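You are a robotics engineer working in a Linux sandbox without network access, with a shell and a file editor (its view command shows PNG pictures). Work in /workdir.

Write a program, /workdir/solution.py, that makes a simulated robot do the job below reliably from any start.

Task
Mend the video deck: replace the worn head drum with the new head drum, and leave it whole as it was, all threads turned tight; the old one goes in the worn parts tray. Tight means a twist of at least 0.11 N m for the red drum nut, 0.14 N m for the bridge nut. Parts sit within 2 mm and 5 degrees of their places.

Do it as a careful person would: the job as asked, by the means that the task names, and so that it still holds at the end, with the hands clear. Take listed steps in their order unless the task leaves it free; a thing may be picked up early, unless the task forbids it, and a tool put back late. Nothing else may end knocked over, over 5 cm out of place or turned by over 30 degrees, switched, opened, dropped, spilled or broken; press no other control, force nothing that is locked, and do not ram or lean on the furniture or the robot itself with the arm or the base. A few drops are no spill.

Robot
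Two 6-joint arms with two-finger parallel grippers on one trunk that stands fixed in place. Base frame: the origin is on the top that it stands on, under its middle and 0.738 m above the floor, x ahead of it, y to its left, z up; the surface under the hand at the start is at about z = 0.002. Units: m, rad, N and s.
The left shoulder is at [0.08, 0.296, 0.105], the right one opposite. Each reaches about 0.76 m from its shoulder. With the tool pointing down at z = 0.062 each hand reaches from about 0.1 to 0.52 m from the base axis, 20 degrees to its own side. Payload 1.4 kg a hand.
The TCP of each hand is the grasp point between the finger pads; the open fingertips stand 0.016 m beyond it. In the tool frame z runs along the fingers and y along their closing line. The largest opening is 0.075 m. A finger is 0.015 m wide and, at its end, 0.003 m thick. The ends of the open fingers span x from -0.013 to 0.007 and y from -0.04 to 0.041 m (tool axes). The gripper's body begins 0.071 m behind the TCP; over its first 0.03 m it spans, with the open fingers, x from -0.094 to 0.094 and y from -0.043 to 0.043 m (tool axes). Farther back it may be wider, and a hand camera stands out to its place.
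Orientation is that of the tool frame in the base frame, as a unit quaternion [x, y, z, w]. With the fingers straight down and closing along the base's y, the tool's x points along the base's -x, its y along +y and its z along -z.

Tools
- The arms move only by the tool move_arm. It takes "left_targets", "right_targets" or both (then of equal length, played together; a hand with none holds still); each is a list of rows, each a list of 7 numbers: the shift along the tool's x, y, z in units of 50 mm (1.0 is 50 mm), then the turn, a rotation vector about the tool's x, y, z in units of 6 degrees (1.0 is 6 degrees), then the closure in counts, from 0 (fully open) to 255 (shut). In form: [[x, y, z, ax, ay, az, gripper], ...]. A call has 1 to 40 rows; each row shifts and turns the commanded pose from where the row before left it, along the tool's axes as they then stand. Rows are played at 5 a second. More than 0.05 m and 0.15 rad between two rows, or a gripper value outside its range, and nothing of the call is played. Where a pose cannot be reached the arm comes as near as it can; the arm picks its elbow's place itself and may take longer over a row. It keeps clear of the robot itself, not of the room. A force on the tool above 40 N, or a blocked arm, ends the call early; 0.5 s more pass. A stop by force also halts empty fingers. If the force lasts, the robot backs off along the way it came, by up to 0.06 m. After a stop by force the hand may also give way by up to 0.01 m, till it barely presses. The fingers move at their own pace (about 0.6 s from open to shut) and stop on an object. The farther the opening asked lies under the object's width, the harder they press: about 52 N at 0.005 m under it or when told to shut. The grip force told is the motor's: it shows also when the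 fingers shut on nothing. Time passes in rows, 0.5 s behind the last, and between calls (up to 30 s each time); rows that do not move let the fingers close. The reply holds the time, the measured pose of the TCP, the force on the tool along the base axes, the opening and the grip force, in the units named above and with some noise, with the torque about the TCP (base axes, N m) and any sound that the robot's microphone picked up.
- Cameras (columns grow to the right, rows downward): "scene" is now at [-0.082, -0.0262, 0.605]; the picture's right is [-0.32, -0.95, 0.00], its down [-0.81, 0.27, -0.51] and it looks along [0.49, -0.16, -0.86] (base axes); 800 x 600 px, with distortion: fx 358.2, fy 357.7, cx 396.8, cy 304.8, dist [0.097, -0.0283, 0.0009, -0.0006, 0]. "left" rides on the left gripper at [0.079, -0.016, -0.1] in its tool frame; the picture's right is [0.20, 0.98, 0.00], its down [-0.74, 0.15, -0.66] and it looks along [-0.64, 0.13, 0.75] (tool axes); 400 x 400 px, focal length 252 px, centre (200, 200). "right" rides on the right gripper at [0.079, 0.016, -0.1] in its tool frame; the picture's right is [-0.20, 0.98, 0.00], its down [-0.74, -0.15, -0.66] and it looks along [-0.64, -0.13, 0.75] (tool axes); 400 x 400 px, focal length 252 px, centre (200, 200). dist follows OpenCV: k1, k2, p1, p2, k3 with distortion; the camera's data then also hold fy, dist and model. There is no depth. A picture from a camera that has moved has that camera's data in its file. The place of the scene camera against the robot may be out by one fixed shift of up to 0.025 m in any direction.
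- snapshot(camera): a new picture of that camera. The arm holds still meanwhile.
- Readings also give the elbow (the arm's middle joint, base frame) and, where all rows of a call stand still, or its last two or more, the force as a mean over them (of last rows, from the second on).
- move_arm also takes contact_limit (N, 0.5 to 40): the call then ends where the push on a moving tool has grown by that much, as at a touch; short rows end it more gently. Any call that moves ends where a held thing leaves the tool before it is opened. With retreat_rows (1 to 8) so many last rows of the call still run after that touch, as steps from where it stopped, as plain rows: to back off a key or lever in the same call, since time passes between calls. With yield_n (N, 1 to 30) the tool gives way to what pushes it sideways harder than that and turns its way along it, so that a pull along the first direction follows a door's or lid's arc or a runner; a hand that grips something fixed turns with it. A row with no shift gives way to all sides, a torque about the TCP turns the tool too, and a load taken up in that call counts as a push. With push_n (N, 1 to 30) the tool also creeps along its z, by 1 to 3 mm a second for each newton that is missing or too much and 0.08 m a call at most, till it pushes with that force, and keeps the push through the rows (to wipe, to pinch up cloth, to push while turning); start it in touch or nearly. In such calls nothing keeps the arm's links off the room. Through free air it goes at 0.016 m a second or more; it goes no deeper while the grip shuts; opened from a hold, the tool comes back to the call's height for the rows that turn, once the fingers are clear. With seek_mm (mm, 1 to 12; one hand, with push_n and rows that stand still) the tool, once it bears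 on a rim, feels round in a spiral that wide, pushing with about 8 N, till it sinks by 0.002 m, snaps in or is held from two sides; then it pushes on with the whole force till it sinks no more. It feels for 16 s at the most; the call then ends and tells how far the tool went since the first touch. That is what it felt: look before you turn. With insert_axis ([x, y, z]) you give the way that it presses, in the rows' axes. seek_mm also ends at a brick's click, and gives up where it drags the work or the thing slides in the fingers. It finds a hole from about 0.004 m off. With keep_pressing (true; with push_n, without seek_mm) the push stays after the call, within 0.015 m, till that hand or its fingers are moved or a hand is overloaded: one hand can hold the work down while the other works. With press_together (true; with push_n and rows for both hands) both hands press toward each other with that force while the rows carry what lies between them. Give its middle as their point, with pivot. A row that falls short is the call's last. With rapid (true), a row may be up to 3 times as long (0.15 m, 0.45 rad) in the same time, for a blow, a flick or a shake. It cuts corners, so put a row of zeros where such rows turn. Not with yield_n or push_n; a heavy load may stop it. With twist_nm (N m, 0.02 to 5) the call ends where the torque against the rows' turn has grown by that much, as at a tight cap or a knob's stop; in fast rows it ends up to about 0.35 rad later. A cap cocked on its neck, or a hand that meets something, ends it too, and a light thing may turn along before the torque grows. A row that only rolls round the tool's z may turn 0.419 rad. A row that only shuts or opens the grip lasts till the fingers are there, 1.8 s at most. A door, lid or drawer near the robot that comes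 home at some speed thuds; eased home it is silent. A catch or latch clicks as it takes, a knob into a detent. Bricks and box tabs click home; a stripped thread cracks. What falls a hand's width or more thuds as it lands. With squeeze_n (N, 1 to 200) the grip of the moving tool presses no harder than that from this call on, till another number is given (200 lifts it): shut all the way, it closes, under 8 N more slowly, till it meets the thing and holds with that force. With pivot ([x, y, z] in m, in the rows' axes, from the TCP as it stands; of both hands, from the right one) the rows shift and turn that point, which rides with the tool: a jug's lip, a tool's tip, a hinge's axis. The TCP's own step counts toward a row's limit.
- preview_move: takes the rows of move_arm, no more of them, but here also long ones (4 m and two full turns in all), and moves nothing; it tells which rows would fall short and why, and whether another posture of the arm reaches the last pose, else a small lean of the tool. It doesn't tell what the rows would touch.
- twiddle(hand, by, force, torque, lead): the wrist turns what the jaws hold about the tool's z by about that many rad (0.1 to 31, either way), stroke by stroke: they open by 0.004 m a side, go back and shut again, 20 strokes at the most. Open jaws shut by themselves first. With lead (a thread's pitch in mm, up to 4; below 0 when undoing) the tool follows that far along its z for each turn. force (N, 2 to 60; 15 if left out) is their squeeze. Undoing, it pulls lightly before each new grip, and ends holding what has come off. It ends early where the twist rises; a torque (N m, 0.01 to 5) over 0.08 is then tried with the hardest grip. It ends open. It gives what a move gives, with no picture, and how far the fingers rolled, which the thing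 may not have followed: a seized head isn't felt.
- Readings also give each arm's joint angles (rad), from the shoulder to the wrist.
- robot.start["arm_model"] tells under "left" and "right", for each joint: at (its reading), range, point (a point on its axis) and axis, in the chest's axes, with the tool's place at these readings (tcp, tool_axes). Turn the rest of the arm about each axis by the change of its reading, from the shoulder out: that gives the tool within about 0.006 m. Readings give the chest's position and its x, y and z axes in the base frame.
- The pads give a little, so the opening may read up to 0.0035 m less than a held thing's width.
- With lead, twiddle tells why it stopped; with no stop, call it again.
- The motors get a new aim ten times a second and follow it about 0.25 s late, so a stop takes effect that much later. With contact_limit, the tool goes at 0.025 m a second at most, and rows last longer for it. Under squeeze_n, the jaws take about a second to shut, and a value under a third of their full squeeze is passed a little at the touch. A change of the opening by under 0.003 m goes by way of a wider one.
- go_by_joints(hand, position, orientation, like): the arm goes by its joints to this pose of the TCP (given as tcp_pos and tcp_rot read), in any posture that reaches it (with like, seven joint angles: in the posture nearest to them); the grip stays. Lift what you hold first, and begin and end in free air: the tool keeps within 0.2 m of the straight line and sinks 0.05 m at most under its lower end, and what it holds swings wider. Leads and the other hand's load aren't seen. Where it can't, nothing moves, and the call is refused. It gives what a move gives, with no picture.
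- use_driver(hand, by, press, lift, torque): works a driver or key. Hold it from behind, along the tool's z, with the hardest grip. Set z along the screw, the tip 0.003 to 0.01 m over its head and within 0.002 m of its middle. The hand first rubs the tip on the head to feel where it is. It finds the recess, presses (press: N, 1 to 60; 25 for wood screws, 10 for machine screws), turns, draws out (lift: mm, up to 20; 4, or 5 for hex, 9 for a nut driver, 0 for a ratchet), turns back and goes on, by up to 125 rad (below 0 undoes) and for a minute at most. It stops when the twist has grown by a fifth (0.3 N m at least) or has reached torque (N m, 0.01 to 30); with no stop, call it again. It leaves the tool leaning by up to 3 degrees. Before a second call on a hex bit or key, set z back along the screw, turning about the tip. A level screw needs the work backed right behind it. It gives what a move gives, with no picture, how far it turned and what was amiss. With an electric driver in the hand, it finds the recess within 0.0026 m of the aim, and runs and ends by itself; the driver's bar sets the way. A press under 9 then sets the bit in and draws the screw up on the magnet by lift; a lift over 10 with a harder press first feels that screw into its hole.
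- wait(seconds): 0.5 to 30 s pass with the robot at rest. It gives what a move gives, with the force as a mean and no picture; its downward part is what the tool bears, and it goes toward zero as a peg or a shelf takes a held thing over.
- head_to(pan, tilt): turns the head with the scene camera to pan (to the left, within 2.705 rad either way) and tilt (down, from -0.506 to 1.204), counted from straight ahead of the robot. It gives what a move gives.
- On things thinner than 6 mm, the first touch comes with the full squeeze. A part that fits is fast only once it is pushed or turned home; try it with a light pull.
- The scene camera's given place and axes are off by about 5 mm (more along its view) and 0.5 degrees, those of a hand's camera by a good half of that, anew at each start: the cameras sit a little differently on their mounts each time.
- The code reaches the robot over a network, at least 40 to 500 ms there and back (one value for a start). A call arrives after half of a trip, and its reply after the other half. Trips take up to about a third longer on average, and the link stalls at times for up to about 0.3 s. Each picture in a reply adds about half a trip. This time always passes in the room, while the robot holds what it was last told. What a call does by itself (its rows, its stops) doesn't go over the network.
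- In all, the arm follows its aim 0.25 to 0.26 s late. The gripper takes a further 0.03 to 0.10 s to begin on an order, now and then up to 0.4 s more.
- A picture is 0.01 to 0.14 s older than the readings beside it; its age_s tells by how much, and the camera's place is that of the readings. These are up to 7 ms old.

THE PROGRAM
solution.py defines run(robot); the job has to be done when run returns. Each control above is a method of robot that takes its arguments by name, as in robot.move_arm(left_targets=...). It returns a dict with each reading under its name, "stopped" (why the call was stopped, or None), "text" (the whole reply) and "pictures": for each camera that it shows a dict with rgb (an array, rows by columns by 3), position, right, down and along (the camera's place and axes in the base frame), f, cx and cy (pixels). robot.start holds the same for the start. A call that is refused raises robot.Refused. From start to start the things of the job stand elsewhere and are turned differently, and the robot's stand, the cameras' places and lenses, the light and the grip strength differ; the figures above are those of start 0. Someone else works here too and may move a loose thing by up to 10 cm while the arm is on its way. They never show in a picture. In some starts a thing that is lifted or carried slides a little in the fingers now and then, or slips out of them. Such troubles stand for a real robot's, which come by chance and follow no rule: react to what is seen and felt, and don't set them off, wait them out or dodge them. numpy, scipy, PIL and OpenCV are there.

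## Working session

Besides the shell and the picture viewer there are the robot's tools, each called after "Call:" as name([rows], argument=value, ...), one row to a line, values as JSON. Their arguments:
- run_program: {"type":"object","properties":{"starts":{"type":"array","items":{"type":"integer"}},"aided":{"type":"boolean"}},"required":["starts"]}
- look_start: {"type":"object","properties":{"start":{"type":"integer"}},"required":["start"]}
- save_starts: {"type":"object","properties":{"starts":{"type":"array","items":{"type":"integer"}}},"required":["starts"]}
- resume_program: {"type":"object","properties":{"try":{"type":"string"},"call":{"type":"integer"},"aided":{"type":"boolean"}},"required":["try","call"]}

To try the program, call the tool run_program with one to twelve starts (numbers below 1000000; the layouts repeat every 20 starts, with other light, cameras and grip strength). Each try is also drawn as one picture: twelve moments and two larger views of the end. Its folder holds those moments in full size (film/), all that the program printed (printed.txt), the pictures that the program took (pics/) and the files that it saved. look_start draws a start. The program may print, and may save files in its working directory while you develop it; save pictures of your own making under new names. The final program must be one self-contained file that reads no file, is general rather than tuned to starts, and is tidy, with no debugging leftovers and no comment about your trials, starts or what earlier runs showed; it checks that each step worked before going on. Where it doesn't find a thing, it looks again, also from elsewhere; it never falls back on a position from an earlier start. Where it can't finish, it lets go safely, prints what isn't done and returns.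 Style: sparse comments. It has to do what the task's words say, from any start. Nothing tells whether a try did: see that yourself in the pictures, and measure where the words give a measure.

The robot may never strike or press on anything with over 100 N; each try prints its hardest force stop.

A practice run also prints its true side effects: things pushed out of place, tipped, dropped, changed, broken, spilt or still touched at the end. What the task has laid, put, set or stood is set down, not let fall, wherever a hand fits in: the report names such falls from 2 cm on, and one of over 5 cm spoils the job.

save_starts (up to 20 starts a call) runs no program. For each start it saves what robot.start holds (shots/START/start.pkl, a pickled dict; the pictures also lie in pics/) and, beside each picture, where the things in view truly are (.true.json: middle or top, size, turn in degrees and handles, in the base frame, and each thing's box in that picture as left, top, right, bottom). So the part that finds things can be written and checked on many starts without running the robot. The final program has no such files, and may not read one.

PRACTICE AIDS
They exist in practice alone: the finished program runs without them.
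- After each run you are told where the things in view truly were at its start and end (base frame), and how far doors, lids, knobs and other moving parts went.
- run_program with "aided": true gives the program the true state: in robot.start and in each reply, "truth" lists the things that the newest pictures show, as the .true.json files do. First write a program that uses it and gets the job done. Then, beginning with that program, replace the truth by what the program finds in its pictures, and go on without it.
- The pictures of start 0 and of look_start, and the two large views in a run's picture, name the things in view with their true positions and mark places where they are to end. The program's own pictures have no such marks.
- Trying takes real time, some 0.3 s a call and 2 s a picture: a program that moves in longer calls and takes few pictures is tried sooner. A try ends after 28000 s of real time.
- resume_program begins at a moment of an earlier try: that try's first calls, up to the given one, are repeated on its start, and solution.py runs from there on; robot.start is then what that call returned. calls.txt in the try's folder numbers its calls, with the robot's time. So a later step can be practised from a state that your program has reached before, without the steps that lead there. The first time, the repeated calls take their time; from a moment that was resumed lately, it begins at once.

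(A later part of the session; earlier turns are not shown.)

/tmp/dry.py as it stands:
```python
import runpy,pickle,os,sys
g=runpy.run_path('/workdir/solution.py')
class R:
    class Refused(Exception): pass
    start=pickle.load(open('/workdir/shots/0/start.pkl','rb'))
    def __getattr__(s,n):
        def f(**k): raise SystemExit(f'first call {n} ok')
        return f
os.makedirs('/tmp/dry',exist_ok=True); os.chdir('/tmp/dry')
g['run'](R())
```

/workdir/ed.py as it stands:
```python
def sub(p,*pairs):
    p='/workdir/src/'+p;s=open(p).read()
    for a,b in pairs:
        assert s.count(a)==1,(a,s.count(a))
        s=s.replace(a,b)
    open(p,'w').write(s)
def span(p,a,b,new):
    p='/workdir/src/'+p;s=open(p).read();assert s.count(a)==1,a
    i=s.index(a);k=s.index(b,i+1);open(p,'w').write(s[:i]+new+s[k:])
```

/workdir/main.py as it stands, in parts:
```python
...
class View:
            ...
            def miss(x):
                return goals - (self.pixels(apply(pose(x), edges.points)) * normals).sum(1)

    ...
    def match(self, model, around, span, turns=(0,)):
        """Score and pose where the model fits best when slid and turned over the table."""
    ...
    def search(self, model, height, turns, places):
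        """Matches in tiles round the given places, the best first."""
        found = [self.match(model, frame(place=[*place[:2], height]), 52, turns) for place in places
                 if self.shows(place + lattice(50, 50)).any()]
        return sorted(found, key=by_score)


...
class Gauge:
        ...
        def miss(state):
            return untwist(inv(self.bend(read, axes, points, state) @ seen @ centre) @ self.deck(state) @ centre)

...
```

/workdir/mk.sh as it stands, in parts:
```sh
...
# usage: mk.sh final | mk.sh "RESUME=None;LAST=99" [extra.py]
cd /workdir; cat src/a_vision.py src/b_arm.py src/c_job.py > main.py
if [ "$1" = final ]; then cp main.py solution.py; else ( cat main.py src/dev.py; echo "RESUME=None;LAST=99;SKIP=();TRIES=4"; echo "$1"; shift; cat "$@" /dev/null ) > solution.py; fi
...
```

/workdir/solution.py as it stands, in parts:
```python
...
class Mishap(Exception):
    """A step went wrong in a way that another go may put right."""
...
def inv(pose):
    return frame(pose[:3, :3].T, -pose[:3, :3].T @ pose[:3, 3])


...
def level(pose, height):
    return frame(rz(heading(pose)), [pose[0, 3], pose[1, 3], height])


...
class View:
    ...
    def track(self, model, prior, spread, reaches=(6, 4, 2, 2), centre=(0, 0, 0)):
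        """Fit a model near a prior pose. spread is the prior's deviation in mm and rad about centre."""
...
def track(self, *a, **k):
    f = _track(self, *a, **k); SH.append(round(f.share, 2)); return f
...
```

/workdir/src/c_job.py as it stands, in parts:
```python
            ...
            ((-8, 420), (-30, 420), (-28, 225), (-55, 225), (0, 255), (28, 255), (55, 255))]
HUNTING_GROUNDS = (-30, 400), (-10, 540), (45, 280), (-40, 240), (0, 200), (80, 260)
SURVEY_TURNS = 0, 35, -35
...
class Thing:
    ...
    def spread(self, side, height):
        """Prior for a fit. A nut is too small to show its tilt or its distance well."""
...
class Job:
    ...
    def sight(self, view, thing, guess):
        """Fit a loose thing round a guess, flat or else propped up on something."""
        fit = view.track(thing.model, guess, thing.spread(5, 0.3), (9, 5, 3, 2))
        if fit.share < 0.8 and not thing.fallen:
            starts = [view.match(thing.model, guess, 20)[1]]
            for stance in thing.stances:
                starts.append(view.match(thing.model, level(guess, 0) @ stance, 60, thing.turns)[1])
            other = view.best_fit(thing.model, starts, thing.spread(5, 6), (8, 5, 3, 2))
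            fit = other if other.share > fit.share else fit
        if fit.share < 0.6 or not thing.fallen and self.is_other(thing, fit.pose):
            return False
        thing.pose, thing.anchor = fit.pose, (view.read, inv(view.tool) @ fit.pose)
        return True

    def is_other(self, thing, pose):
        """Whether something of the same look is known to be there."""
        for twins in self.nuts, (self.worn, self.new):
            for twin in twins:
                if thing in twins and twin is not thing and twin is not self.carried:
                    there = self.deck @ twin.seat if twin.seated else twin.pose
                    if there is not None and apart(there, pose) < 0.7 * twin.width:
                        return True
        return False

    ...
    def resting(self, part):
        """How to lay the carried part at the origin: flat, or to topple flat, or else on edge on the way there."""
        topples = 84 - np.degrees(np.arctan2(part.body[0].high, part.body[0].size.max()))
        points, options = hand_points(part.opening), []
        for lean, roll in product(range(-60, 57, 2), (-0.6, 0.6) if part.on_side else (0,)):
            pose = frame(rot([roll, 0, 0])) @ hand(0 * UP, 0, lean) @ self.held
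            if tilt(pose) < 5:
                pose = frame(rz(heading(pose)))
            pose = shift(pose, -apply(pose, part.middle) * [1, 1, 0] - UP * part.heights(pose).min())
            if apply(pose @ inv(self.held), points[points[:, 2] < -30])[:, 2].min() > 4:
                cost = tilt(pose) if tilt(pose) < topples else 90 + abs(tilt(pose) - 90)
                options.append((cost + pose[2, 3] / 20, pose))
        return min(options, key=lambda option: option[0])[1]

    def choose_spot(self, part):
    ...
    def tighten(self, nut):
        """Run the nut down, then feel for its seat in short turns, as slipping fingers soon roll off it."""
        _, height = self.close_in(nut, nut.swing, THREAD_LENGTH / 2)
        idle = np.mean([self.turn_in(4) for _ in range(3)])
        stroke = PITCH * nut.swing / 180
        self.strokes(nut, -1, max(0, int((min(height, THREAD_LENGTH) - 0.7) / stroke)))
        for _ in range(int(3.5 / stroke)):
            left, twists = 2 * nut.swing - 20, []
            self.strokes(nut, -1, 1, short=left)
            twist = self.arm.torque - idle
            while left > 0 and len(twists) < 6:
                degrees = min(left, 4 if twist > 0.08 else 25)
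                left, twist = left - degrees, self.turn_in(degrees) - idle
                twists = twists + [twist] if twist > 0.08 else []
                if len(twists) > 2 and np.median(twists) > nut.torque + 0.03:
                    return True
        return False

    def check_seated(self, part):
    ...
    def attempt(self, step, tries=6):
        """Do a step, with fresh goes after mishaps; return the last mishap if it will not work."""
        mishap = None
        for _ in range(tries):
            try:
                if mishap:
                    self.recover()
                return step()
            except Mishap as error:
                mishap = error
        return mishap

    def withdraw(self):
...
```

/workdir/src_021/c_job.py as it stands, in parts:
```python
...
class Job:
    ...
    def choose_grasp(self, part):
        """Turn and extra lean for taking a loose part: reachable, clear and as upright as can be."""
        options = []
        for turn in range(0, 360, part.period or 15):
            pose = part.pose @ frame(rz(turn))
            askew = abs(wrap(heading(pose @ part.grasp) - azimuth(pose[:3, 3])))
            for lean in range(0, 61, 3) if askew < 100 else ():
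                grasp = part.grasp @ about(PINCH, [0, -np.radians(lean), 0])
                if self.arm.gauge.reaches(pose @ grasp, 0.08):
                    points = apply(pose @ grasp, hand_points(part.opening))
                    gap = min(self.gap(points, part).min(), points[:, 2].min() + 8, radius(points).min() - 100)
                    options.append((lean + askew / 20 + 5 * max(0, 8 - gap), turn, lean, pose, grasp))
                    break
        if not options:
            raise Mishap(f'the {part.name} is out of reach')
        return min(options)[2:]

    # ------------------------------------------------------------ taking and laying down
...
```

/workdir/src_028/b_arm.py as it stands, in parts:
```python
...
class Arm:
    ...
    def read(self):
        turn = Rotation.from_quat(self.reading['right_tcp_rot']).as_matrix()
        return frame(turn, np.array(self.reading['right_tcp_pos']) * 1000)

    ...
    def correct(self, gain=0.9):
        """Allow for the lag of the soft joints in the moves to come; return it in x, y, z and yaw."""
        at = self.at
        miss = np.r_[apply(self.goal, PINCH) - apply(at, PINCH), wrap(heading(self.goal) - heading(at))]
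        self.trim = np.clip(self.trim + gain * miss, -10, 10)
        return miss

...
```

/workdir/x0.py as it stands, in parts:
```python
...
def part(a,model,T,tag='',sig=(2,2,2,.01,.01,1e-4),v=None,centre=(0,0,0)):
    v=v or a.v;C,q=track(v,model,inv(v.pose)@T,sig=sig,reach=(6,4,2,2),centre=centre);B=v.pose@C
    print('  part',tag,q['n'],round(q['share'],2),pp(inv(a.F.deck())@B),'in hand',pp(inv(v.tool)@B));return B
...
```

```bash
cd /workdir; sed -n 146,158p runs/029_start93/out.txt | grep -v "\[pic" | sed -E 's/^ +//; s/ +/ /g' | cut -c1-200; python3 - <<'E'
import re,glob,numpy as np
z=[]
for f in glob.glob('runs/02[79]*/out.txt'):
    last=None
    for l in open(f):
        m=re.search(r'correct miss.*trim \[(.*)\]',l)
        if m: last=[float(x) for x in m.group(1).split()]
        if l.strip().startswith('carry') and last: z.append(last[2]); last=None
z=np.array(z); print(len(z), np.percentile(z,[0,1,2,5,10,25,50,75,95,100]))
E
```

```text
pick first bridge nut
choose_grasp 0.0 [ 222.4 -498.7 19.6] [175.9 44.2 157.4]
c96 t278.2 n1 deck[ 23.2 -272.6 69. ] h30.0 l0.1 lag[-0.2 0.8 1.2][-0.1 -0.1 -0.3] F[-1.8, 1.1, -1.4] Mz0.02 w32.6
c97 t282.4 n17 deck[ 33.8 -253.3 49.3] h-20.0 l44.7 lag[-1.3 -2.9 2.7][-0.6 -0.2 -0.3] F[0.5, 1.9, 0.8] Mz0.01 w32.6
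sight first bridge nut True [0.42, 0.41, 0.54, 0.49, 0.41, 0.48, 0.54, 0.52, 0.96] guess [ 236.5 -503.2 8.8] -> [ 236.1 -502.3 6.8] [ 39.4 -22.2 -82. ]
c99 t283.7 n2 deck[ 31.8 -250.7 40.4] h-19.8 l44.6 lag[-1. -0.5 1.8][-0.5 -0.2 -0.1] F[-1.1, -0.5, 1.4] Mz0.02 w32.6
correct miss [ 1. 0.5 -1.8 0.1] trim [ 0.7 0.3 -1.2 0.1]
c100 t284.8 n2 deck[ 32.3 -249.2 33.5] h-19.8 l44.7 lag[-0.4 0.2 2.2][-0.4 -0.2 -0.2] F[-1.3, 0.1, 1.6] Mz0.03 w32.6
correct miss [-0.2 -0.5 -0.9 0.1] trim [ 0.5 -0. -1.9 0.1]
c101 t286.4 n4 deck[ 32.1 -251.1 14.8] h-20.1 l44.8 lag[-1.5 -0.8 4.1][-0.4 -0.4 -0.6] F[-1.3, 5.9, 3.0] Mz-0.08 w32.6
correct miss [ 1. 0.9 -2.2 0.4] trim [ 1.4 0.8 -3.8 0.5]
c102 t287.3 n1 deck[ 32.4 -249.7 14.5] h-19.9 l44.8 lag[-1.4 -0.6 5.7][-0.2 -0.4 -0.7] F[-5.6, 4.7, 10.1] Mz-0.04 w32.3
330 [-10.   -10.   -10.   -10.    -4.51  -2.8   -1.9   -0.5    1.8    3.8 ]
```

```bash
cd /workdir; python3 - <<'E'
import re,glob,numpy as np
for f in sorted(glob.glob('runs/02[79]*/out.txt')):
    last=None; ctx=None; cl=[]
    for l in open(f):
        s=l.strip()
        if s.startswith(('pick','close_in')): ctx=s
        if s.startswith('choose_grasp'): ctx+=' lean'+s.split()[1]
        if re.match(r'c\d+ t',s): cl.append(s)
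        m=re.search(r'correct miss \[(.*)\] trim \[(.*)\]',l)
        if m: last=[float(x) for x in m.group(2).split()]; miss=m.group(1); lc=cl[-1]
        if s.startswith('carry') and last:
            if last[2]<-5.5: print(f[5:16],ctx,last,'miss',' '.join(miss.split()), re.search(r'F\[.*?\]',lc).group(0), lc.split()[0])
            last=None
E
```

```text
027_start65 pick new head drum lean36 [-1.2, 3.8, -10.0, 0.1] miss -0.2 0.5 -2.4 0. F[2.7, -0.2, 5.1] c251
027_start68 pick new head drum lean21 [0.0, -0.7, -8.1, -0.3] miss 0.1 -0.8 -1. -0.2 F[-12.3, 3.3, -2.1] c251
029_start81 pick bridge lean164.5 [-7.7, -3.1, -10.0, -0.3] miss -0.5 -0.2 -3.8 0.1 F[0.0, 2.6, 8.5] c181
029_start81 pick drum nut lean56.0 [-9.5, 1.0, -8.9, -0.4] miss -1.6 -0.1 -1.4 -0.1 F[2.4, -1.8, 1.7] c345
029_start83 pick second bridge nut lean16.0 [-8.7, -6.1, -8.3, -0.3] miss -1.2 -0.8 0.3 -0.1 F[-2.0, 1.3, 3.1] c152
029_start84 pick second bridge nut lean0.0 [0.3, -0.8, -6.2, -0.0] miss 0.4 -0.7 -1.4 0. F[-2.3, 0.6, 8.2] c138
029_start85 pick first bridge nut lean40.0 [-10.0, -0.7, -10.0, 0.5] miss -3.3 -0.3 -3.6 -0.1 F[2.4, -0.7, 3.2] c114
029_start85 pick rotor lean152.0 [-5.4, 3.7, -10.0, -0.1] miss -0.2 0.2 -2.2 -0.2 F[1.3, 0.0, 4.9] c299
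029_start85 pick rotor lean132.0 [-9.2, 9.1, -10.0, -0.2] miss -0.4 -0.1 -1.8 -0.1 F[2.6, -1.7, 3.2] c359
029_start85 pick new head drum lean36.0 [-2.3, 2.0, -10.0, 0.1] miss -0.6 0.1 -2.4 0.3 F[7.1, -0.5, 4.3] c459
029_start85 pick new head drum lean0.0 [-2.1, -1.0, -10.0, -0.1] miss 0.1 -0.5 -1.2 0.1 F[-1.2, 1.1, 2.4] c502
029_start85 pick bridge lean0.0 [-4.5, 7.7, -10.0, -0.1] miss -0.8 0.7 -1.3 -0.1 F[0.8, -0.9, 6.7] c681
029_start86 pick second bridge nut lean28.0 [-10.0, -0.2, -10.0, -0.1] miss -1. -0.4 -1.8 -0.1 F[-2.5, 2.2, 2.9] c154
029_start86 pick rotor lean0.0 [-1.7, 1.1, -5.7, 0.3] miss -0.8 0.1 -1.4 0.1 F[2.6, -0.9, 3.2] c402
029_start86 pick rotor lean136.0 [-4.6, -0.6, -10.0, -0.2] miss -0.4 -0.1 -2.4 0.1 F[-6.4, 2.6, 12.2] c480
029_start88 pick new head drum lean21.0 [-4.4, 9.9, -10.0, 1.3] miss -1.2 1.4 -1.6 -0. F[4.4, -2.2, 3.4] c437
029_start89 pick first bridge nut lean140.0 [-2.0, 4.2, -10.0, 0.1] miss -0.4 0.6 -1.5 -0.1 F[-5.4, 3.4, 12.2] c121
029_start89 pick first bridge nut lean48.0 [8.7, 1.1, -10.0, 0.1] miss 0.3 0.2 -2.6 -0. F[-5.5, 3.3, 7.7] c180
029_start89 pick rotor lean132.0 [2.4, 10.0, -10.0, 2.2] miss 0.1 1.2 -3.3 0.2 F[-1.6, -3.2, 5.5] c559
029_start89 pick rotor lean0.0 [6.2, 8.5, -8.5, 0.9] miss 0.7 0.8 -0.9 0.2 F[-1.6, -1.7, 4.3] c636
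029_start90 pick rotor lean80.0 [-6.8, 2.2, -7.9, -0.2] miss -0.8 -0.1 -1.4 -0.3 F[1.2, -0.7, 1.9] c273
029_start90 pick second bridge nut lean48.0 [2.4, 7.1, -10.0, 2.2] miss 0. 0.2 -2.4 0.1 F[-5.7, -2.9, 7.8] c610
029_start91 pick drum nut lean60.0 [-10.0, 10.0, -10.0, 1.5] miss -1.9 2.1 -3.6 0.2 F[-1.3, -2.3, 2.0] c397
029_start91 pick rotor lean80.0 [0.8, -3.2, -10.0, 0.4] miss -0.1 0.3 -2.4 -0.2 F[5.4, -2.9, 5.3] c610
029_start93 pick drum nut lean44.0 [-10.0, 3.0, -10.0, -0.0] miss -2.8 -0.1 -3.2 0. F[1.3, -0.8, 3.0] c306
029_start96 pick drum nut lean148.0 [-4.0, -1.4, -10.0, 0.5] miss -0.4 0.2 -0.9 0.1 F[0.3, -0.3, 3.0] c239
029_start96 pick drum nut lean44.0 [-2.0, 2.7, -9.3, 0.1] miss -0.4 0.7 -1.7 0.2 F[3.4, -0.6, 3.6] c284
029_start96 pick rotor lean128.0 [-8.5, 3.0, -8.3, -0.3] miss -0.4 -0.4 -1.1 -0.1 F[2.8, -0.8, 1.6] c449
```

```bash
cd /workdir; python3 - <<'E'
import re,glob,numpy as np,collections
Z=collections.defaultdict(list)
for f in sorted(glob.glob('runs/02[79]*/out.txt')):
    ctx=None
    for l in open(f):
        s=l.strip()
        if s.startswith(('pick','close_in','steer_down')): ctx=s.split()[0]
        m=re.search(r'correct miss \[(.*)\] trim \[(.*)\]',l)
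        if m: Z[ctx].append([float(x) for x in m.group(2).split()][2])
for k,z in Z.items(): print(k,len(z),np.percentile(z,[0,0.5,1,2,5,10,50,100]))
E
cat ed.py; python3 -c "import pyflakes" ; awk 'length>120{print FILENAME": "FNR}' src/[abc]_*.py
```

```text
close_in 400 [-4.6    -4.0005 -3.502  -3.402  -3.1    -2.8    -0.3     4.2   ]
pick 802 [-10.  -10.  -10.  -10.  -10.  -10.   -2.9   3.6]
steer_down 645 [-3.3   -3.    -2.856 -2.5   -1.9   -1.3    0.7    6.3  ]
def sub(p,*pairs):
    p='/workdir/src/'+p;s=open(p).read()
    for a,b in pairs:
        assert s.count(a)==1,(a,s.count(a))
        s=s.replace(a,b)
    open(p,'w').write(s)
def span(p,a,b,new):
    p='/workdir/src/'+p;s=open(p).read();assert s.count(a)==1,a
    i=s.index(a);k=s.index(b,i+1);open(p,'w').write(s[:i]+new+s[k:])Traceback (most recent call last):
  File "<string>", line 1, in <module>
    import pyflakes
ModuleNotFoundError: No module named 'pyflakes'
```

```bash
cd /workdir; cp -r src src_029; python3 - <<'E'
from ed import *
sub('c_job.py',
 ("(0, 200), (80, 260)", "(0, 200), (62, 290)"),
 ("""        return min(options, key=lambda option: option[0])[1]
""", """        if not options:
            raise Mishap(f'the {part.name} cannot be laid down as it is held')
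        return min(options, key=lambda option: option[0])[1]
"""),
 ("""                if len(twists) > 2 and np.median(twists) > nut.torque + 0.03:
                    return True
""", """                if len(twists) > 2 and np.median(twists) > nut.torque + 0.03:
                    print(f'The {nut.name} resists with {np.median(twists):.2f} N m.')
                    return True
"""),
 ("""            except Mishap as error:
                mishap = error
""", """            except Mishap as error:
                mishap = error
                print(f'Mishap: {mishap}.')
"""))
span('c_job.py', "        fit = view.track(thing.model, guess, thing.spread(5, 0.3), (9, 5, 3, 2))\n", "    def is_other", """        fits = [view.track(thing.model, guess, thing.spread(5, 0.3), (9, 5, 3, 2))]
        if fits[0].share < 0.8 and not thing.fallen:
            starts = [view.match(thing.model, guess, 20)[1]]
            for stance in thing.stances:
                starts.append(view.match(thing.model, level(guess, 0) @ stance, 60, thing.turns)[1])
            fits += [view.track(thing.model, start, thing.spread(5, 6), (8, 5, 3, 2)) for start in starts]
        fits = [fit for fit in fits if fit.share >= 0.6 and (thing.fallen or not self.is_other(thing, fit.pose))]
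        if fits:
            thing.pose = max(fits, key=lambda fit: fit.share).pose
            thing.anchor = view.read, inv(view.tool) @ thing.pose
        return bool(fits)

""")
sub('b_arm.py', ("np.clip(self.trim + gain * miss, -10, 10)", "np.clip(self.trim + gain * miss, [-10, -10, -6, -10], 10)"))
E
./mk.sh final; python3 - <<'E'
import ast,re
s=open('/workdir/solution.py').read(); t=ast.parse(s)
names=set()
for n in ast.walk(t):
    if isinstance(n,(ast.FunctionDef,ast.ClassDef)): names.add(n.name)
    if isinstance(n,ast.Name) and isinstance(n.ctx,ast.Store): names.add(n.id)
    if isinstance(n,ast.Attribute) and isinstance(n.ctx,ast.Store): names.add(n.attr)
    if isinstance(n,ast.arg): names.add(n.arg)
    if isinstance(n,ast.alias): names.add(n.asname or n.name)
for n in sorted(names):
    if len(re.findall(r'\b'+re.escape(n)+r'\b',s))<2: print('once',n)
for f in ast.walk(t):
    if isinstance(f,ast.FunctionDef):
        st={n.id for n in ast.walk(f) if isinstance(n,ast.Name) and isinstance(n.ctx,ast.Store)}|{a.arg for a in f.args.args}
        ld={n.id for n in ast.walk(f) if isinstance(n,ast.Name) and isinstance(n.ctx,ast.Load)}
        u=st-ld-{'_','self'}
        if u: print(f.name,u)
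print(max(map(len,s.split('\n'))), s.count('\n'))
E
grep -n "#" solution.py | grep -v "# -----"; python3 /tmp/dry.py 2>&1 | tail -3
```

```text
once run
edges {'eye'}
119 1675
18:PINCH = np.array([-3.0, 0.0, 9.0])  # the point between the pads, in the tool frame
124:# A tint weighs the step in red, green and blue from outside an edge to inside it.
680:                step = np.r_[step[:3].round(1), step[3:].round(4)]  # as the robot rounds them
first call move_arm ok
```

Call:
run_program(starts=[1000,1001,1002,1003,1004,1005,1006,1007,1008,1009,1010,1011])

```text
start 1000: the program ran to its end; ended at 1231 s after 597 calls; force stops 0; side effects: none; picture: runs/030_start1000/film.png
truly, at the start (base frame, m): video deck middle [0.354, -0.177, 0.056], turned -50.0 degrees; new head drum middle [0.522, -0.371, 0.023], turned -13.0 degrees; drum rotor middle [0.373, -0.161, 0.071], turned -50.0 degrees; earth bridge middle [0.373, -0.161, 0.097], turned -50.0 degrees; bridge nut middle [0.332, -0.112, 0.11], turned -50.0 degrees; bridge nut middle [0.414, -0.21, 0.11], turned -50.0 degrees; worn head drum middle [0.373, -0.161, 0.055], turned -50.0 degrees; worn parts tray top [0.128, -0.083, 0.006], turned -28.0 degrees; drum pad middle [0.495, -0.363, 0.007], turned -27.0 degrees; video deck leaflet middle [0.607, -0.055, 0.135], turned -43.0 degrees; worn parts tray middle [0.128, -0.083, 0.017], turned -28.0 degrees
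truly, at the end (base frame, m): video deck middle [0.355, -0.177, 0.056], turned -50.0 degrees; new head drum middle [0.373, -0.161, 0.055], turned -15.0 degrees; drum rotor middle [0.374, -0.161, 0.071], turned 30.0 degrees; earth bridge middle [0.373, -0.16, 0.097], turned -50.0 degrees; bridge nut middle [0.332, -0.112, 0.11], turned 63.0 degrees; bridge nut middle [0.415, -0.21, 0.11], turned -31.0 degrees; worn head drum middle [0.13, -0.083, 0.017], turned 62.0 degrees; worn parts tray top [0.128, -0.083, 0.006], turned -28.0 degrees; worn parts tray middle [0.128, -0.083, 0.017], turned -28.0 degrees; video deck leaflet middle [0.607, -0.055, 0.135], turned -43.0 degrees
The drum nut resists with 0.16 N m.
The second bridge nut resists with 0.26 N m.
The first bridge nut resists with 0.29 N m.
The new head drum is in, the deck is whole and the worn drum is in the tray.

start 1001: the program ran to its end; ended at 1289 s after 635 calls; force stops 0; side effects: none; picture: runs/030_start1001/film.png
truly, at the start (base frame, m): video deck middle [0.407, -0.25, 0.056], turned -60.0 degrees; new head drum middle [0.542, -0.39, 0.022], turned -114.0 degrees; drum rotor middle [0.429, -0.237, 0.071], turned -60.0 degrees; earth bridge middle [0.429, -0.237, 0.097], turned -60.0 degrees; red drum nut middle [0.429, -0.237, 0.083], turned -60.0 degrees; bridge nut middle [0.397, -0.182, 0.11], turned -60.0 degrees; bridge nut middle [0.461, -0.293, 0.11], turned -60.0 degrees; worn head drum middle [0.429, -0.237, 0.055], turned -60.0 degrees; worn parts tray top [0.266, -0.004, 0.006], turned -64.0 degrees; drum pad middle [0.588, -0.391, 0.007], turned -74.0 degrees; worn parts tray middle [0.266, -0.004, 0.017], turned -64.0 degrees; video deck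 leaflet middle [0.557, 0.052, 0.135], turned -49.0 degrees
truly, at the end (base frame, m): video deck middle [0.407, -0.25, 0.056], turned -60.0 degrees; new head drum middle [0.428, -0.237, 0.055], turned 173.0 degrees; drum rotor middle [0.428, -0.238, 0.071], turned 140.0 degrees; earth bridge middle [0.428, -0.237, 0.097], turned -59.0 degrees; bridge nut middle [0.396, -0.182, 0.11], turned -37.0 degrees; bridge nut middle [0.461, -0.293, 0.11], turned -38.0 degrees; worn head drum middle [0.267, -0.001, 0.017], turned 26.0 degrees; worn parts tray top [0.266, -0.004, 0.006], turned -64.0 degrees; worn parts tray middle [0.266, -0.004, 0.017], turned -64.0 degrees; video deck leaflet middle [0.557, 0.052, 0.135], turned -49.0 degrees
Mishap: the arm stopped: stopped in row 7 (right hand): the held thing left the tool; the commanded pose is now the measured one.
The drum nut resists with 0.28 N m.
The second bridge nut resists with 0.30 N m.
The first bridge nut resists with 0.19 N m.
The new head drum is in, the deck is whole and the worn drum is in the tray.

start 1002: the program ran to its end; ended at 1159 s after 595 calls; force stops 0; side effects: none; picture: runs/030_start1002/film.png
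truly, at the start (base frame, m): video deck middle [0.396, -0.248, 0.056], turned -58.0 degrees; new head drum middle [0.337, -0.454, 0.011], turned 13.0 degrees; drum rotor middle [0.417, -0.235, 0.071], turned -58.0 degrees; earth bridge middle [0.417, -0.235, 0.097], turned -58.0 degrees; red drum nut middle [0.417, -0.235, 0.083], turned -58.0 degrees; bridge nut middle [0.383, -0.18, 0.11], turned -58.0 degrees; bridge nut middle [0.451, -0.289, 0.11], turned -58.0 degrees; worn head drum middle [0.417, -0.235, 0.055], turned -58.0 degrees; worn parts tray top [0.26, -0.028, 0.006], turned -60.0 degrees; drum pad middle [0.552, -0.413, 0.007], turned -45.0 degrees; video deck leaflet middle [0.642, -0.137, 0.135], turned -40.0 degrees; worn parts tray middle [0.26, -0.028, 0.017], turned -60.0 degrees
truly, at the end (base frame, m): video deck middle [0.396, -0.248, 0.056], turned -58.0 degrees; new head drum middle [0.417, -0.234, 0.055], turned -16.0 degrees; drum rotor middle [0.417, -0.235, 0.071], turned -58.0 degrees; earth bridge middle [0.418, -0.234, 0.097], turned -58.0 degrees; bridge nut middle [0.383, -0.181, 0.11], turned 88.0 degrees; bridge nut middle [0.451, -0.289, 0.11], turned -62.0 degrees; worn head drum middle [0.259, -0.027, 0.017], turned 30.0 degrees; worn parts tray top [0.26, -0.028, 0.006], turned -60.0 degrees; worn parts tray middle [0.26, -0.028, 0.017], turned -60.0 degrees
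The drum nut resists with 0.18 N m.
The second bridge nut resists with 0.18 N m.
The first bridge nut resists with 0.18 N m.
The new head drum is in, the deck is whole and the worn drum is in the tray.

start 1003: the program ran to its end; ended at 1442 s after 624 calls; force stops 0; side effects: none; picture: runs/030_start1003/film.png
truly, at the start (base frame, m): video deck middle [0.413, -0.254, 0.056], turned -34.0 degrees; new head drum middle [0.704, -0.327, 0.019], turned 38.0 degrees; drum rotor middle [0.427, -0.233, 0.071], turned -34.0 degrees; earth bridge middle [0.427, -0.233, 0.097], turned -34.0 degrees; red drum nut middle [0.427, -0.233, 0.083], turned -34.0 degrees; bridge nut middle [0.374, -0.198, 0.11], turned -34.0 degrees; bridge nut middle [0.48, -0.269, 0.11], turned -34.0 degrees; worn head drum middle [0.427, -0.233, 0.055], turned -34.0 degrees; worn parts tray top [0.227, -0.09, 0.006], turned -70.0 degrees; drum pad middle [0.641, -0.32, 0.007], turned -17.0 degrees; worn parts tray middle [0.227, -0.09, 0.017], turned -70.0 degrees; video deck leaflet middle [0.617, -0.013, 0.135], turned -49.0 degrees
truly, at the end (base frame, m): video deck middle [0.414, -0.254, 0.056], turned -34.0 degrees; new head drum middle [0.427, -0.233, 0.055], turned 95.0 degrees; drum rotor middle [0.428, -0.233, 0.071], turned -49.0 degrees; earth bridge middle [0.427, -0.233, 0.097], turned 146.0 degrees; bridge nut middle [0.375, -0.198, 0.11], turned 82.0 degrees; bridge nut middle [0.481, -0.269, 0.11], turned -14.0 degrees; worn head drum middle [0.227, -0.089, 0.017], turned 20.0 degrees; worn parts tray top [0.227, -0.09, 0.006], turned -70.0 degrees; worn parts tray middle [0.227, -0.09, 0.017], turned -70.0 degrees; video deck leaflet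 middle [0.617, -0.013, 0.135], turned -49.0 degrees
The drum nut resists with 0.14 N m.
The second bridge nut resists with 0.18 N m.
The first bridge nut resists with 0.23 N m.
The new head drum is in, the deck is whole and the worn drum is in the tray.

start 1004: the program ran to its end; ended at 1292 s after 618 calls; force stops 0; side effects: none; picture: runs/030_start1004/film.png
truly, at the start (base frame, m): video deck middle [0.42, -0.255, 0.056], turned -51.0 degrees; new head drum middle [0.498, -0.531, 0.013], turned -160.0 degrees; drum rotor middle [0.439, -0.239, 0.071], turned -51.0 degrees; earth bridge middle [0.439, -0.239, 0.097], turned -51.0 degrees; bridge nut middle [0.399, -0.189, 0.11], turned -51.0 degrees; bridge nut middle [0.479, -0.289, 0.11], turned -51.0 degrees; worn head drum middle [0.439, -0.239, 0.055], turned -51.0 degrees; worn parts tray top [0.289, 0.007, 0.006], turned -28.0 degrees; drum pad middle [0.552, -0.413, 0.007], turned -45.0 degrees; worn parts tray middle [0.289, 0.007, 0.017], turned -28.0 degrees; video deck leaflet middle [0.671, -0.142, 0.135], turned -48.0 degrees
truly, at the end (base frame, m): video deck middle [0.42, -0.255, 0.056], turned -51.0 degrees; new head drum middle [0.439, -0.239, 0.055], turned -102.0 degrees; drum rotor middle [0.439, -0.239, 0.071], turned -91.0 degrees; earth bridge middle [0.439, -0.239, 0.097], turned -52.0 degrees; bridge nut middle [0.4, -0.189, 0.11], turned 71.0 degrees; bridge nut middle [0.479, -0.289, 0.11], turned 43.0 degrees; worn head drum middle [0.292, 0.01, 0.017], turned 62.0 degrees; worn parts tray top [0.289, 0.007, 0.006], turned -28.0 degrees; worn parts tray middle [0.289, 0.007, 0.017], turned -28.0 degrees
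Mishap: the tray has been moved.
The drum nut resists with 0.16 N m.
The second bridge nut resists with 0.17 N m.
The first bridge nut resists with 0.20 N m.
The new head drum is in, the deck is whole and the worn drum is in the tray.

start 1005: the program ran to its end; ended at 807 s after 301 calls; force stops 0; side effects: deck drum is still touched; picture: runs/030_start1005/film.png
truly, at the start (base frame, m): video deck middle [0.412, -0.239, 0.056], turned -52.0 degrees; new head drum middle [0.658, -0.338, 0.013], turned 59.0 degrees; drum rotor middle [0.432, -0.224, 0.071], turned -52.0 degrees; earth bridge middle [0.432, -0.224, 0.097], turned -52.0 degrees; red drum nut middle [0.432, -0.224, 0.083], turned -52.0 degrees; bridge nut middle [0.393, -0.173, 0.11], turned -52.0 degrees; bridge nut middle [0.471, -0.275, 0.11], turned -52.0 degrees; worn head drum middle [0.432, -0.224, 0.055], turned -52.0 degrees; worn parts tray top [0.2, -0.088, 0.006], turned -15.0 degrees; drum pad middle [0.552, -0.413, 0.007], turned -45.0 degrees; video deck leaflet middle [0.563, -0.037, 0.135], turned -42.0 degrees; worn parts tray middle [0.2, -0.088, 0.017], turned -15.0 degrees
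truly, at the end (base frame, m): video deck middle [0.412, -0.24, 0.056], turned -53.0 degrees; new head drum middle [0.726, -0.363, 0.338], turned 67.0 degrees; drum rotor middle [0.435, -0.45, 0.007], turned 16.0 degrees; red drum nut middle [0.468, -0.396, 0.009], turned -77.0 degrees; bridge nut middle [0.324, -0.354, 0.009], turned 1.0 degrees; bridge nut middle [0.289, -0.397, 0.007], turned 29.0 degrees; worn head drum middle [0.203, -0.09, 0.017], turned 75.0 degrees; worn parts tray top [0.2, -0.088, 0.006], turned -15.0 degrees; worn parts tray middle [0.2, -0.088, 0.017], turned -15.0 degrees; drum pad middle [0.552, -0.413, 0.007], turned -45.0 degrees; video deck leaflet middle [0.563, -0.037, 0.135], turned -42.0 degrees
Mishap: the fingers missed the new head drum.
Mishap: a place is out of reach.
Mishap: a place is out of reach.
Mishap: a place is out of reach.
Mishap: a place is out of reach.
Mishap: a place is out of reach.
Mishap: a place is out of reach.
Mishap: a place is out of reach.
Mishap: a place is out of reach.
Stopped because a place is out of reach. Not done: fit the new head drum; fit the rotor; fit the drum nut; fit the bridge; fit the second bridge nut; fit the first bridge nut; check the work

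start 1006: the program ran to its end; ended at 1243 s after 612 calls; force stops 0; side effects: none; picture: runs/030_start1006/film.png
truly, at the start (base frame, m): video deck middle [0.385, -0.245, 0.056], turned -41.0 degrees; new head drum middle [0.537, -0.407, 0.019], turned 132.0 degrees; drum rotor middle [0.402, -0.226, 0.071], turned -41.0 degrees; earth bridge middle [0.402, -0.226, 0.097], turned -41.0 degrees; red drum nut middle [0.402, -0.226, 0.083], turned -41.0 degrees; bridge nut middle [0.353, -0.184, 0.11], turned -41.0 degrees; bridge nut middle [0.45, -0.268, 0.11], turned -41.0 degrees; worn head drum middle [0.402, -0.226, 0.055], turned -41.0 degrees; worn parts tray top [0.216, -0.06, 0.006], turned -35.0 degrees; drum pad middle [0.57, -0.352, 0.007], turned -42.0 degrees; worn parts tray middle [0.216, -0.06, 0.017], turned -35.0 degrees; video deck leaflet middle [0.508, 0.021, 0.135], turned -53.0 degrees
truly, at the end (base frame, m): video deck middle [0.386, -0.245, 0.056], turned -41.0 degrees; new head drum middle [0.402, -0.226, 0.055], turned 40.0 degrees; drum rotor middle [0.403, -0.226, 0.071], turned -84.0 degrees; earth bridge middle [0.402, -0.226, 0.097], turned -41.0 degrees; bridge nut middle [0.355, -0.184, 0.11], turned 91.0 degrees; bridge nut middle [0.451, -0.268, 0.11], turned -10.0 degrees; worn head drum middle [0.218, -0.059, 0.017], turned 55.0 degrees; worn parts tray top [0.216, -0.06, 0.006], turned -35.0 degrees; video deck leaflet middle [0.508, 0.021, 0.135], turned -53.0 degrees; worn parts tray middle [0.216, -0.06, 0.017], turned -35.0 degrees
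The drum nut resists with 0.19 N m.
The second bridge nut resists with 0.21 N m.
The first bridge nut resists with 0.20 N m.
The new head drum is in, the deck is whole and the worn drum is in the tray.

start 1007: the program ran to its end; ended at 1233 s after 613 calls; force stops 0; side effects: none; picture: runs/030_start1007/film.png
truly, at the start (base frame, m): video deck middle [0.424, -0.238, 0.056], turned -71.0 degrees; new head drum middle [0.385, -0.516, 0.011], turned 176.0 degrees; drum rotor middle [0.447, -0.229, 0.071], turned -71.0 degrees; earth bridge middle [0.447, -0.229, 0.097], turned -71.0 degrees; red drum nut middle [0.447, -0.229, 0.083], turned -71.0 degrees; bridge nut middle [0.426, -0.169, 0.11], turned -71.0 degrees; bridge nut middle [0.468, -0.29, 0.11], turned -71.0 degrees; worn head drum middle [0.447, -0.229, 0.055], turned -71.0 degrees; worn parts tray top [0.243, -0.077, 0.006], turned -50.0 degrees; drum pad middle [0.552, -0.413, 0.007], turned -45.0 degrees; worn parts tray middle [0.243, -0.077, 0.017], turned -50.0 degrees; video deck leaflet middle [0.592, -0.053, 0.135], turned -44.0 degrees
truly, at the end (base frame, m): video deck middle [0.425, -0.238, 0.056], turned -71.0 degrees; new head drum middle [0.448, -0.229, 0.055], turned 134.0 degrees; drum rotor middle [0.449, -0.229, 0.071], turned 9.0 degrees; earth bridge middle [0.448, -0.229, 0.097], turned -71.0 degrees; bridge nut middle [0.428, -0.169, 0.11], turned 34.0 degrees; bridge nut middle [0.469, -0.29, 0.11], turned 48.0 degrees; worn head drum middle [0.245, -0.08, 0.017], turned 40.0 degrees; worn parts tray top [0.243, -0.077, 0.006], turned -50.0 degrees; worn parts tray middle [0.243, -0.077, 0.017], turned -50.0 degrees; video deck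 leaflet middle [0.592, -0.053, 0.135], turned -44.0 degrees
The drum nut resists with 0.17 N m.
The second bridge nut resists with 0.23 N m.
The first bridge nut resists with 0.20 N m.
The new head drum is in, the deck is whole and the worn drum is in the tray.

start 1008: the program ran to its end; ended at 1008 s after 539 calls; force stops 0; side effects: none; picture: runs/030_start1008/film.png
truly, at the start (base frame, m): video deck middle [0.42, -0.242, 0.056], turned -70.0 degrees; drum rotor middle [0.443, -0.234, 0.071], turned -70.0 degrees; earth bridge middle [0.443, -0.234, 0.097], turned -70.0 degrees; red drum nut middle [0.443, -0.234, 0.083], turned -70.0 degrees; bridge nut middle [0.422, -0.173, 0.11], turned -70.0 degrees; bridge nut middle [0.465, -0.294, 0.11], turned -70.0 degrees; worn head drum middle [0.443, -0.234, 0.055], turned -70.0 degrees; worn parts tray top [0.256, -0.063, 0.006], turned -31.0 degrees; drum pad middle [0.562, -0.417, 0.007], turned -47.0 degrees; worn parts tray middle [0.256, -0.063, 0.017], turned -31.0 degrees; video deck leaflet middle [0.576, -0.013, 0.135], turned -42.0 degrees
truly, at the end (base frame, m): video deck middle [0.42, -0.243, 0.056], turned -70.0 degrees; new head drum middle [0.443, -0.234, 0.055], turned 179.0 degrees; drum rotor middle [0.443, -0.234, 0.071], turned -111.0 degrees; earth bridge middle [0.333, -0.46, 0.006], turned 0.0 degrees; red drum nut middle [0.18, -0.405, 0.007], turned -43.0 degrees; bridge nut middle [0.307, -0.361, 0.007], turned -110.0 degrees; bridge nut middle [0.282, -0.411, 0.007], turned -3.0 degrees; worn head drum middle [0.255, -0.061, 0.017], turned 58.0 degrees; worn parts tray top [0.256, -0.063, 0.006], turned -31.0 degrees; video deck leaflet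 middle [0.576, -0.013, 0.135], turned -42.0 degrees; worn parts tray middle [0.256, -0.063, 0.017], turned -31.0 degrees
Mishap: the arm stopped: stopped in row 7 (right hand): the held thing left the tool; the commanded pose is now the measured one.
Mishap: the drum nut has been moved.
Mishap: the fingers missed the drum nut.
Mishap: the fingers missed the drum nut.
Mishap: the drum nut does not lie still.
Mishap: the drum nut does not lie still.
Mishap: the fingers missed the drum nut.
Stopped because the fingers missed the drum nut. Not done: fit the drum nut; fit the bridge; fit the second bridge nut; fit the first bridge nut; check the work

start 1009: the program ran to its end; ended at 1340 s after 656 calls; force stops 0; side effects: none; picture: runs/030_start1009/film.png
truly, at the start (base frame, m): video deck middle [0.368, -0.225, 0.056], turned -67.0 degrees; new head drum middle [0.605, -0.332, 0.022], turned -149.0 degrees; drum rotor middle [0.391, -0.216, 0.071], turned -67.0 degrees; earth bridge middle [0.391, -0.216, 0.097], turned -67.0 degrees; red drum nut middle [0.391, -0.216, 0.083], turned -67.0 degrees; bridge nut middle [0.367, -0.157, 0.11], turned -67.0 degrees; bridge nut middle [0.416, -0.275, 0.11], turned -67.0 degrees; worn head drum middle [0.391, -0.216, 0.055], turned -67.0 degrees; worn parts tray top [0.188, -0.057, 0.006], turned -35.0 degrees; drum pad middle [0.565, -0.354, 0.007], turned -59.0 degrees; video deck leaflet middle [0.606, -0.095, 0.135], turned -43.0 degrees; worn parts tray middle [0.188, -0.057, 0.017], turned -35.0 degrees
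truly, at the end (base frame, m): video deck middle [0.368, -0.226, 0.056], turned -67.0 degrees; new head drum middle [0.392, -0.216, 0.055], turned 103.0 degrees; drum rotor middle [0.392, -0.216, 0.071], turned -70.0 degrees; earth bridge middle [0.391, -0.216, 0.097], turned -68.0 degrees; bridge nut middle [0.367, -0.157, 0.11], turned 48.0 degrees; bridge nut middle [0.416, -0.275, 0.11], turned -85.0 degrees; worn head drum middle [0.187, -0.059, 0.017], turned 55.0 degrees; worn parts tray top [0.188, -0.057, 0.006], turned -35.0 degrees; worn parts tray middle [0.188, -0.057, 0.017], turned -35.0 degrees
Mishap: the tray has been moved.
The drum nut resists with 0.16 N m.
The second bridge nut resists with 0.22 N m.
The first bridge nut resists with 0.24 N m.
The new head drum is in, the deck is whole and the worn drum is in the tray.

start 1010: the program ran to its end; ended at 1186 s after 593 calls; force stops 0; side effects: none; picture: runs/030_start1010/film.png
truly, at the start (base frame, m): video deck middle [0.325, -0.251, 0.056], turned -34.0 degrees; new head drum middle [0.477, -0.433, 0.018], turned -13.0 degrees; drum rotor middle [0.339, -0.23, 0.071], turned -34.0 degrees; earth bridge middle [0.339, -0.23, 0.097], turned -34.0 degrees; red drum nut middle [0.339, -0.23, 0.083], turned -34.0 degrees; bridge nut middle [0.286, -0.194, 0.11], turned -34.0 degrees; bridge nut middle [0.392, -0.266, 0.11], turned -34.0 degrees; worn head drum middle [0.339, -0.23, 0.055], turned -34.0 degrees; worn parts tray top [0.192, -0.072, 0.006], turned -45.0 degrees; drum pad middle [0.516, -0.377, 0.007], turned -45.0 degrees; worn parts tray middle [0.192, -0.072, 0.017], turned -45.0 degrees; video deck leaflet middle [0.606, -0.056, 0.135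], turned -43.0 degrees
truly, at the end (base frame, m): video deck middle [0.326, -0.25, 0.056], turned -34.0 degrees; new head drum middle [0.339, -0.229, 0.055], turned -87.0 degrees; drum rotor middle [0.339, -0.23, 0.071], turned -74.0 degrees; earth bridge middle [0.34, -0.229, 0.097], turned -34.0 degrees; bridge nut middle [0.287, -0.194, 0.11], turned -12.0 degrees; bridge nut middle [0.393, -0.265, 0.11], turned -67.0 degrees; worn head drum middle [0.193, -0.071, 0.017], turned 45.0 degrees; worn parts tray top [0.192, -0.072, 0.006], turned -45.0 degrees; worn parts tray middle [0.192, -0.072, 0.017], turned -45.0 degrees; video deck leaflet middle [0.606, -0.056, 0.135], turned -43.0 degrees
The drum nut resists with 0.26 N m.
The second bridge nut resists with 0.18 N m.
The first bridge nut resists with 0.27 N m.
The new head drum is in, the deck is whole and the worn drum is in the tray.

start 1011: the program ran to its end; ended at 1233 s after 623 calls; force stops 0; side effects: none; picture: runs/030_start1011/film.png
truly, at the start (base frame, m): video deck middle [0.402, -0.188, 0.056], turned -45.0 degrees; new head drum middle [0.579, -0.315, 0.023], turned -26.0 degrees; drum rotor middle [0.419, -0.17, 0.071], turned -45.0 degrees; earth bridge middle [0.419, -0.17, 0.097], turned -45.0 degrees; red drum nut middle [0.419, -0.17, 0.083], turned -45.0 degrees; bridge nut middle [0.374, -0.125, 0.11], turned -45.0 degrees; bridge nut middle [0.465, -0.215, 0.11], turned -45.0 degrees; worn head drum middle [0.419, -0.17, 0.055], turned -45.0 degrees; worn parts tray top [0.153, -0.071, 0.006], turned -41.0 degrees; drum pad middle [0.546, -0.317, 0.007], turned -52.0 degrees; video deck leaflet middle [0.583, -0.047, 0.135], turned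 -43.0 degrees; worn parts tray middle [0.153, -0.071, 0.017], turned -41.0 degrees
truly, at the end (base frame, m): video deck middle [0.4, -0.187, 0.056], turned -44.0 degrees; new head drum middle [0.418, -0.17, 0.055], turned 40.0 degrees; drum rotor middle [0.417, -0.17, 0.071], turned -84.0 degrees; earth bridge middle [0.418, -0.17, 0.097], turned -44.0 degrees; bridge nut middle [0.372, -0.125, 0.11], turned -22.0 degrees; bridge nut middle [0.464, -0.214, 0.11], turned -19.0 degrees; worn head drum middle [0.151, -0.07, 0.017], turned 49.0 degrees; worn parts tray top [0.153, -0.071, 0.006], turned -41.0 degrees; worn parts tray middle [0.153, -0.071, 0.017], turned -41.0 degrees; video deck leaflet middle [0.583, -0.047, 0.135], turned -43.0 degrees
The drum nut resists with 0.24 N m.
The second bridge nut resists with 0.20 N m.
The first bridge nut resists with 0.19 N m.
The new head drum is in, the deck is whole and the worn drum is in the tray.
```

View /workdir/runs/030_start1005/film.png

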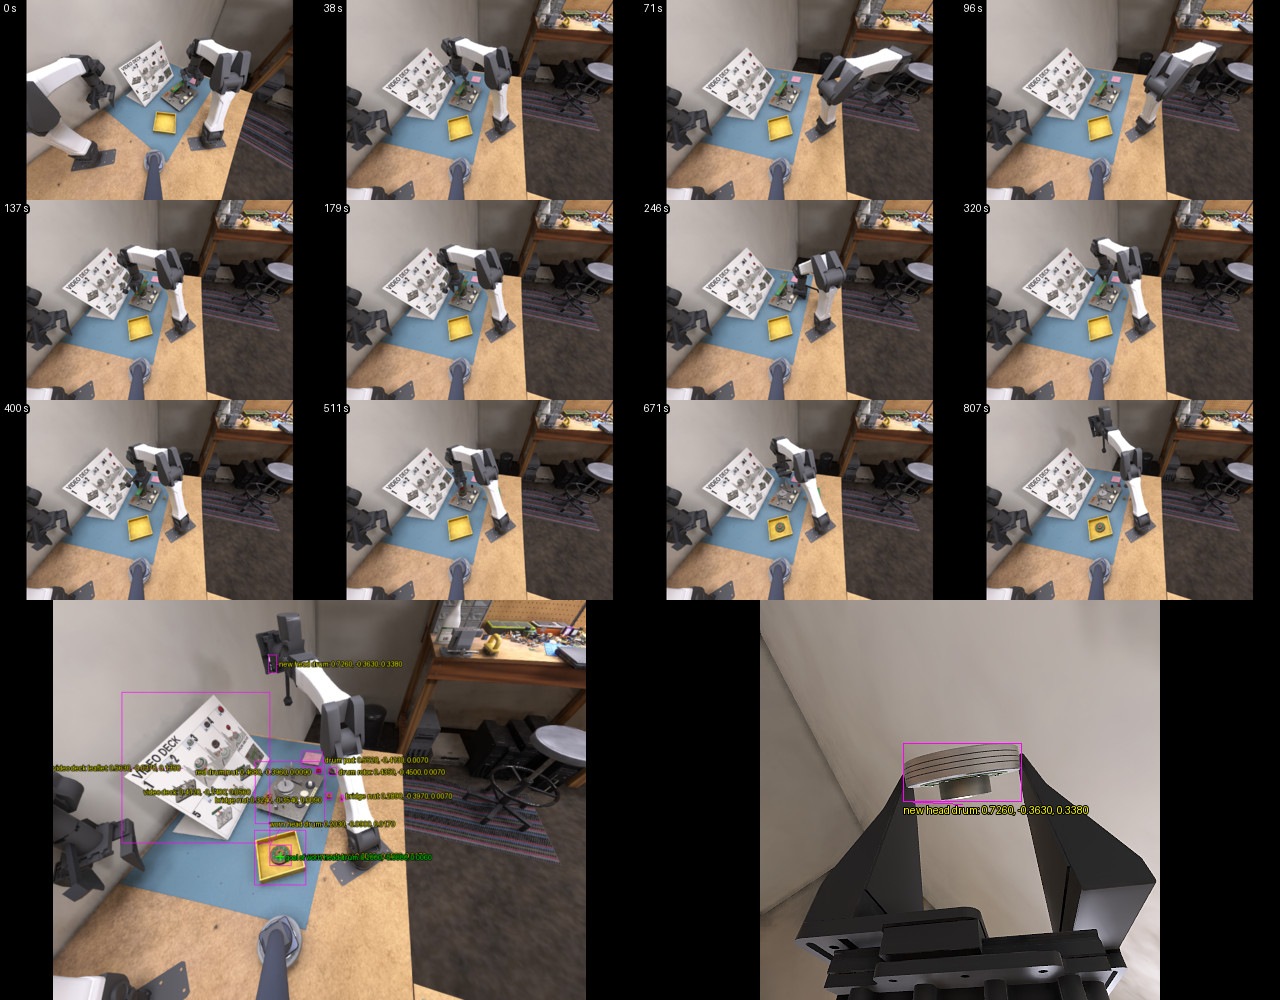

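```bash
cd /workdir; ls runs/030_start1005 runs/030_start1005/pics | tail -30; tail -50 runs/030_start1005/calls.txt | cut -c1-220
```

```text
230_right.json
230_right.png
232_right.json
232_right.png
236_right.json
236_right.png
243_right.json
243_right.png
253_right.json
253_right.png
256_right.json
256_right.png
258_right.json
258_right.png
262_right.json
262_right.png
272_right.json
272_right.png
274_right.json
274_right.png
285_right.json
285_right.png
289_right.json
289_right.png
306_right.json
306_right.png
312_right.json
312_right.png
314_right.json
314_right.png
252 681.0 s move_arm
253 683.3 s move_arm
254 684.5 s move_arm
255 685.6 s move_arm
256 686.7 s move_arm
257 687.9 s move_arm
258 689.0 s move_arm
259 692.3 s move_arm
260 694.2 s wait
261 695.5 s move_arm
262 697.2 s move_arm
263 700.7 s move_arm
264 702.3 s move_arm
265 707.5 s move_arm
266 708.0 s snapshot
267 713.1 s move_arm
268 719.8 s move_arm
269 721.9 s move_arm
270 723.0 s move_arm
271 724.8 s move_arm
272 725.2 s snapshot
273 727.1 s move_arm
274 727.6 s snapshot
275 730.4 s wait
276 731.9 s move_arm
277 736.3 s move_arm
278 738.8 s wait
279 740.3 s move_arm
280 744.7 s move_arm
281 747.2 s wait
282 748.8 s move_arm
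283 753.2 s move_arm
284 755.7 s wait
285 757.3 s move_arm
286 761.8 s move_arm
287 764.6 s wait
288 766.1 s move_arm
289 770.6 s move_arm
290 773.3 s wait
291 774.9 s move_arm
292 779.7 s move_arm
293 781.6 s wait
294 783.3 s move_arm
295 788.3 s move_arm
296 791.1 s wait
297 792.8 s move_arm
298 798.1 s move_arm
299 800.0 s wait
300 801.8 s move_arm
301 807.2 s move_arm
```

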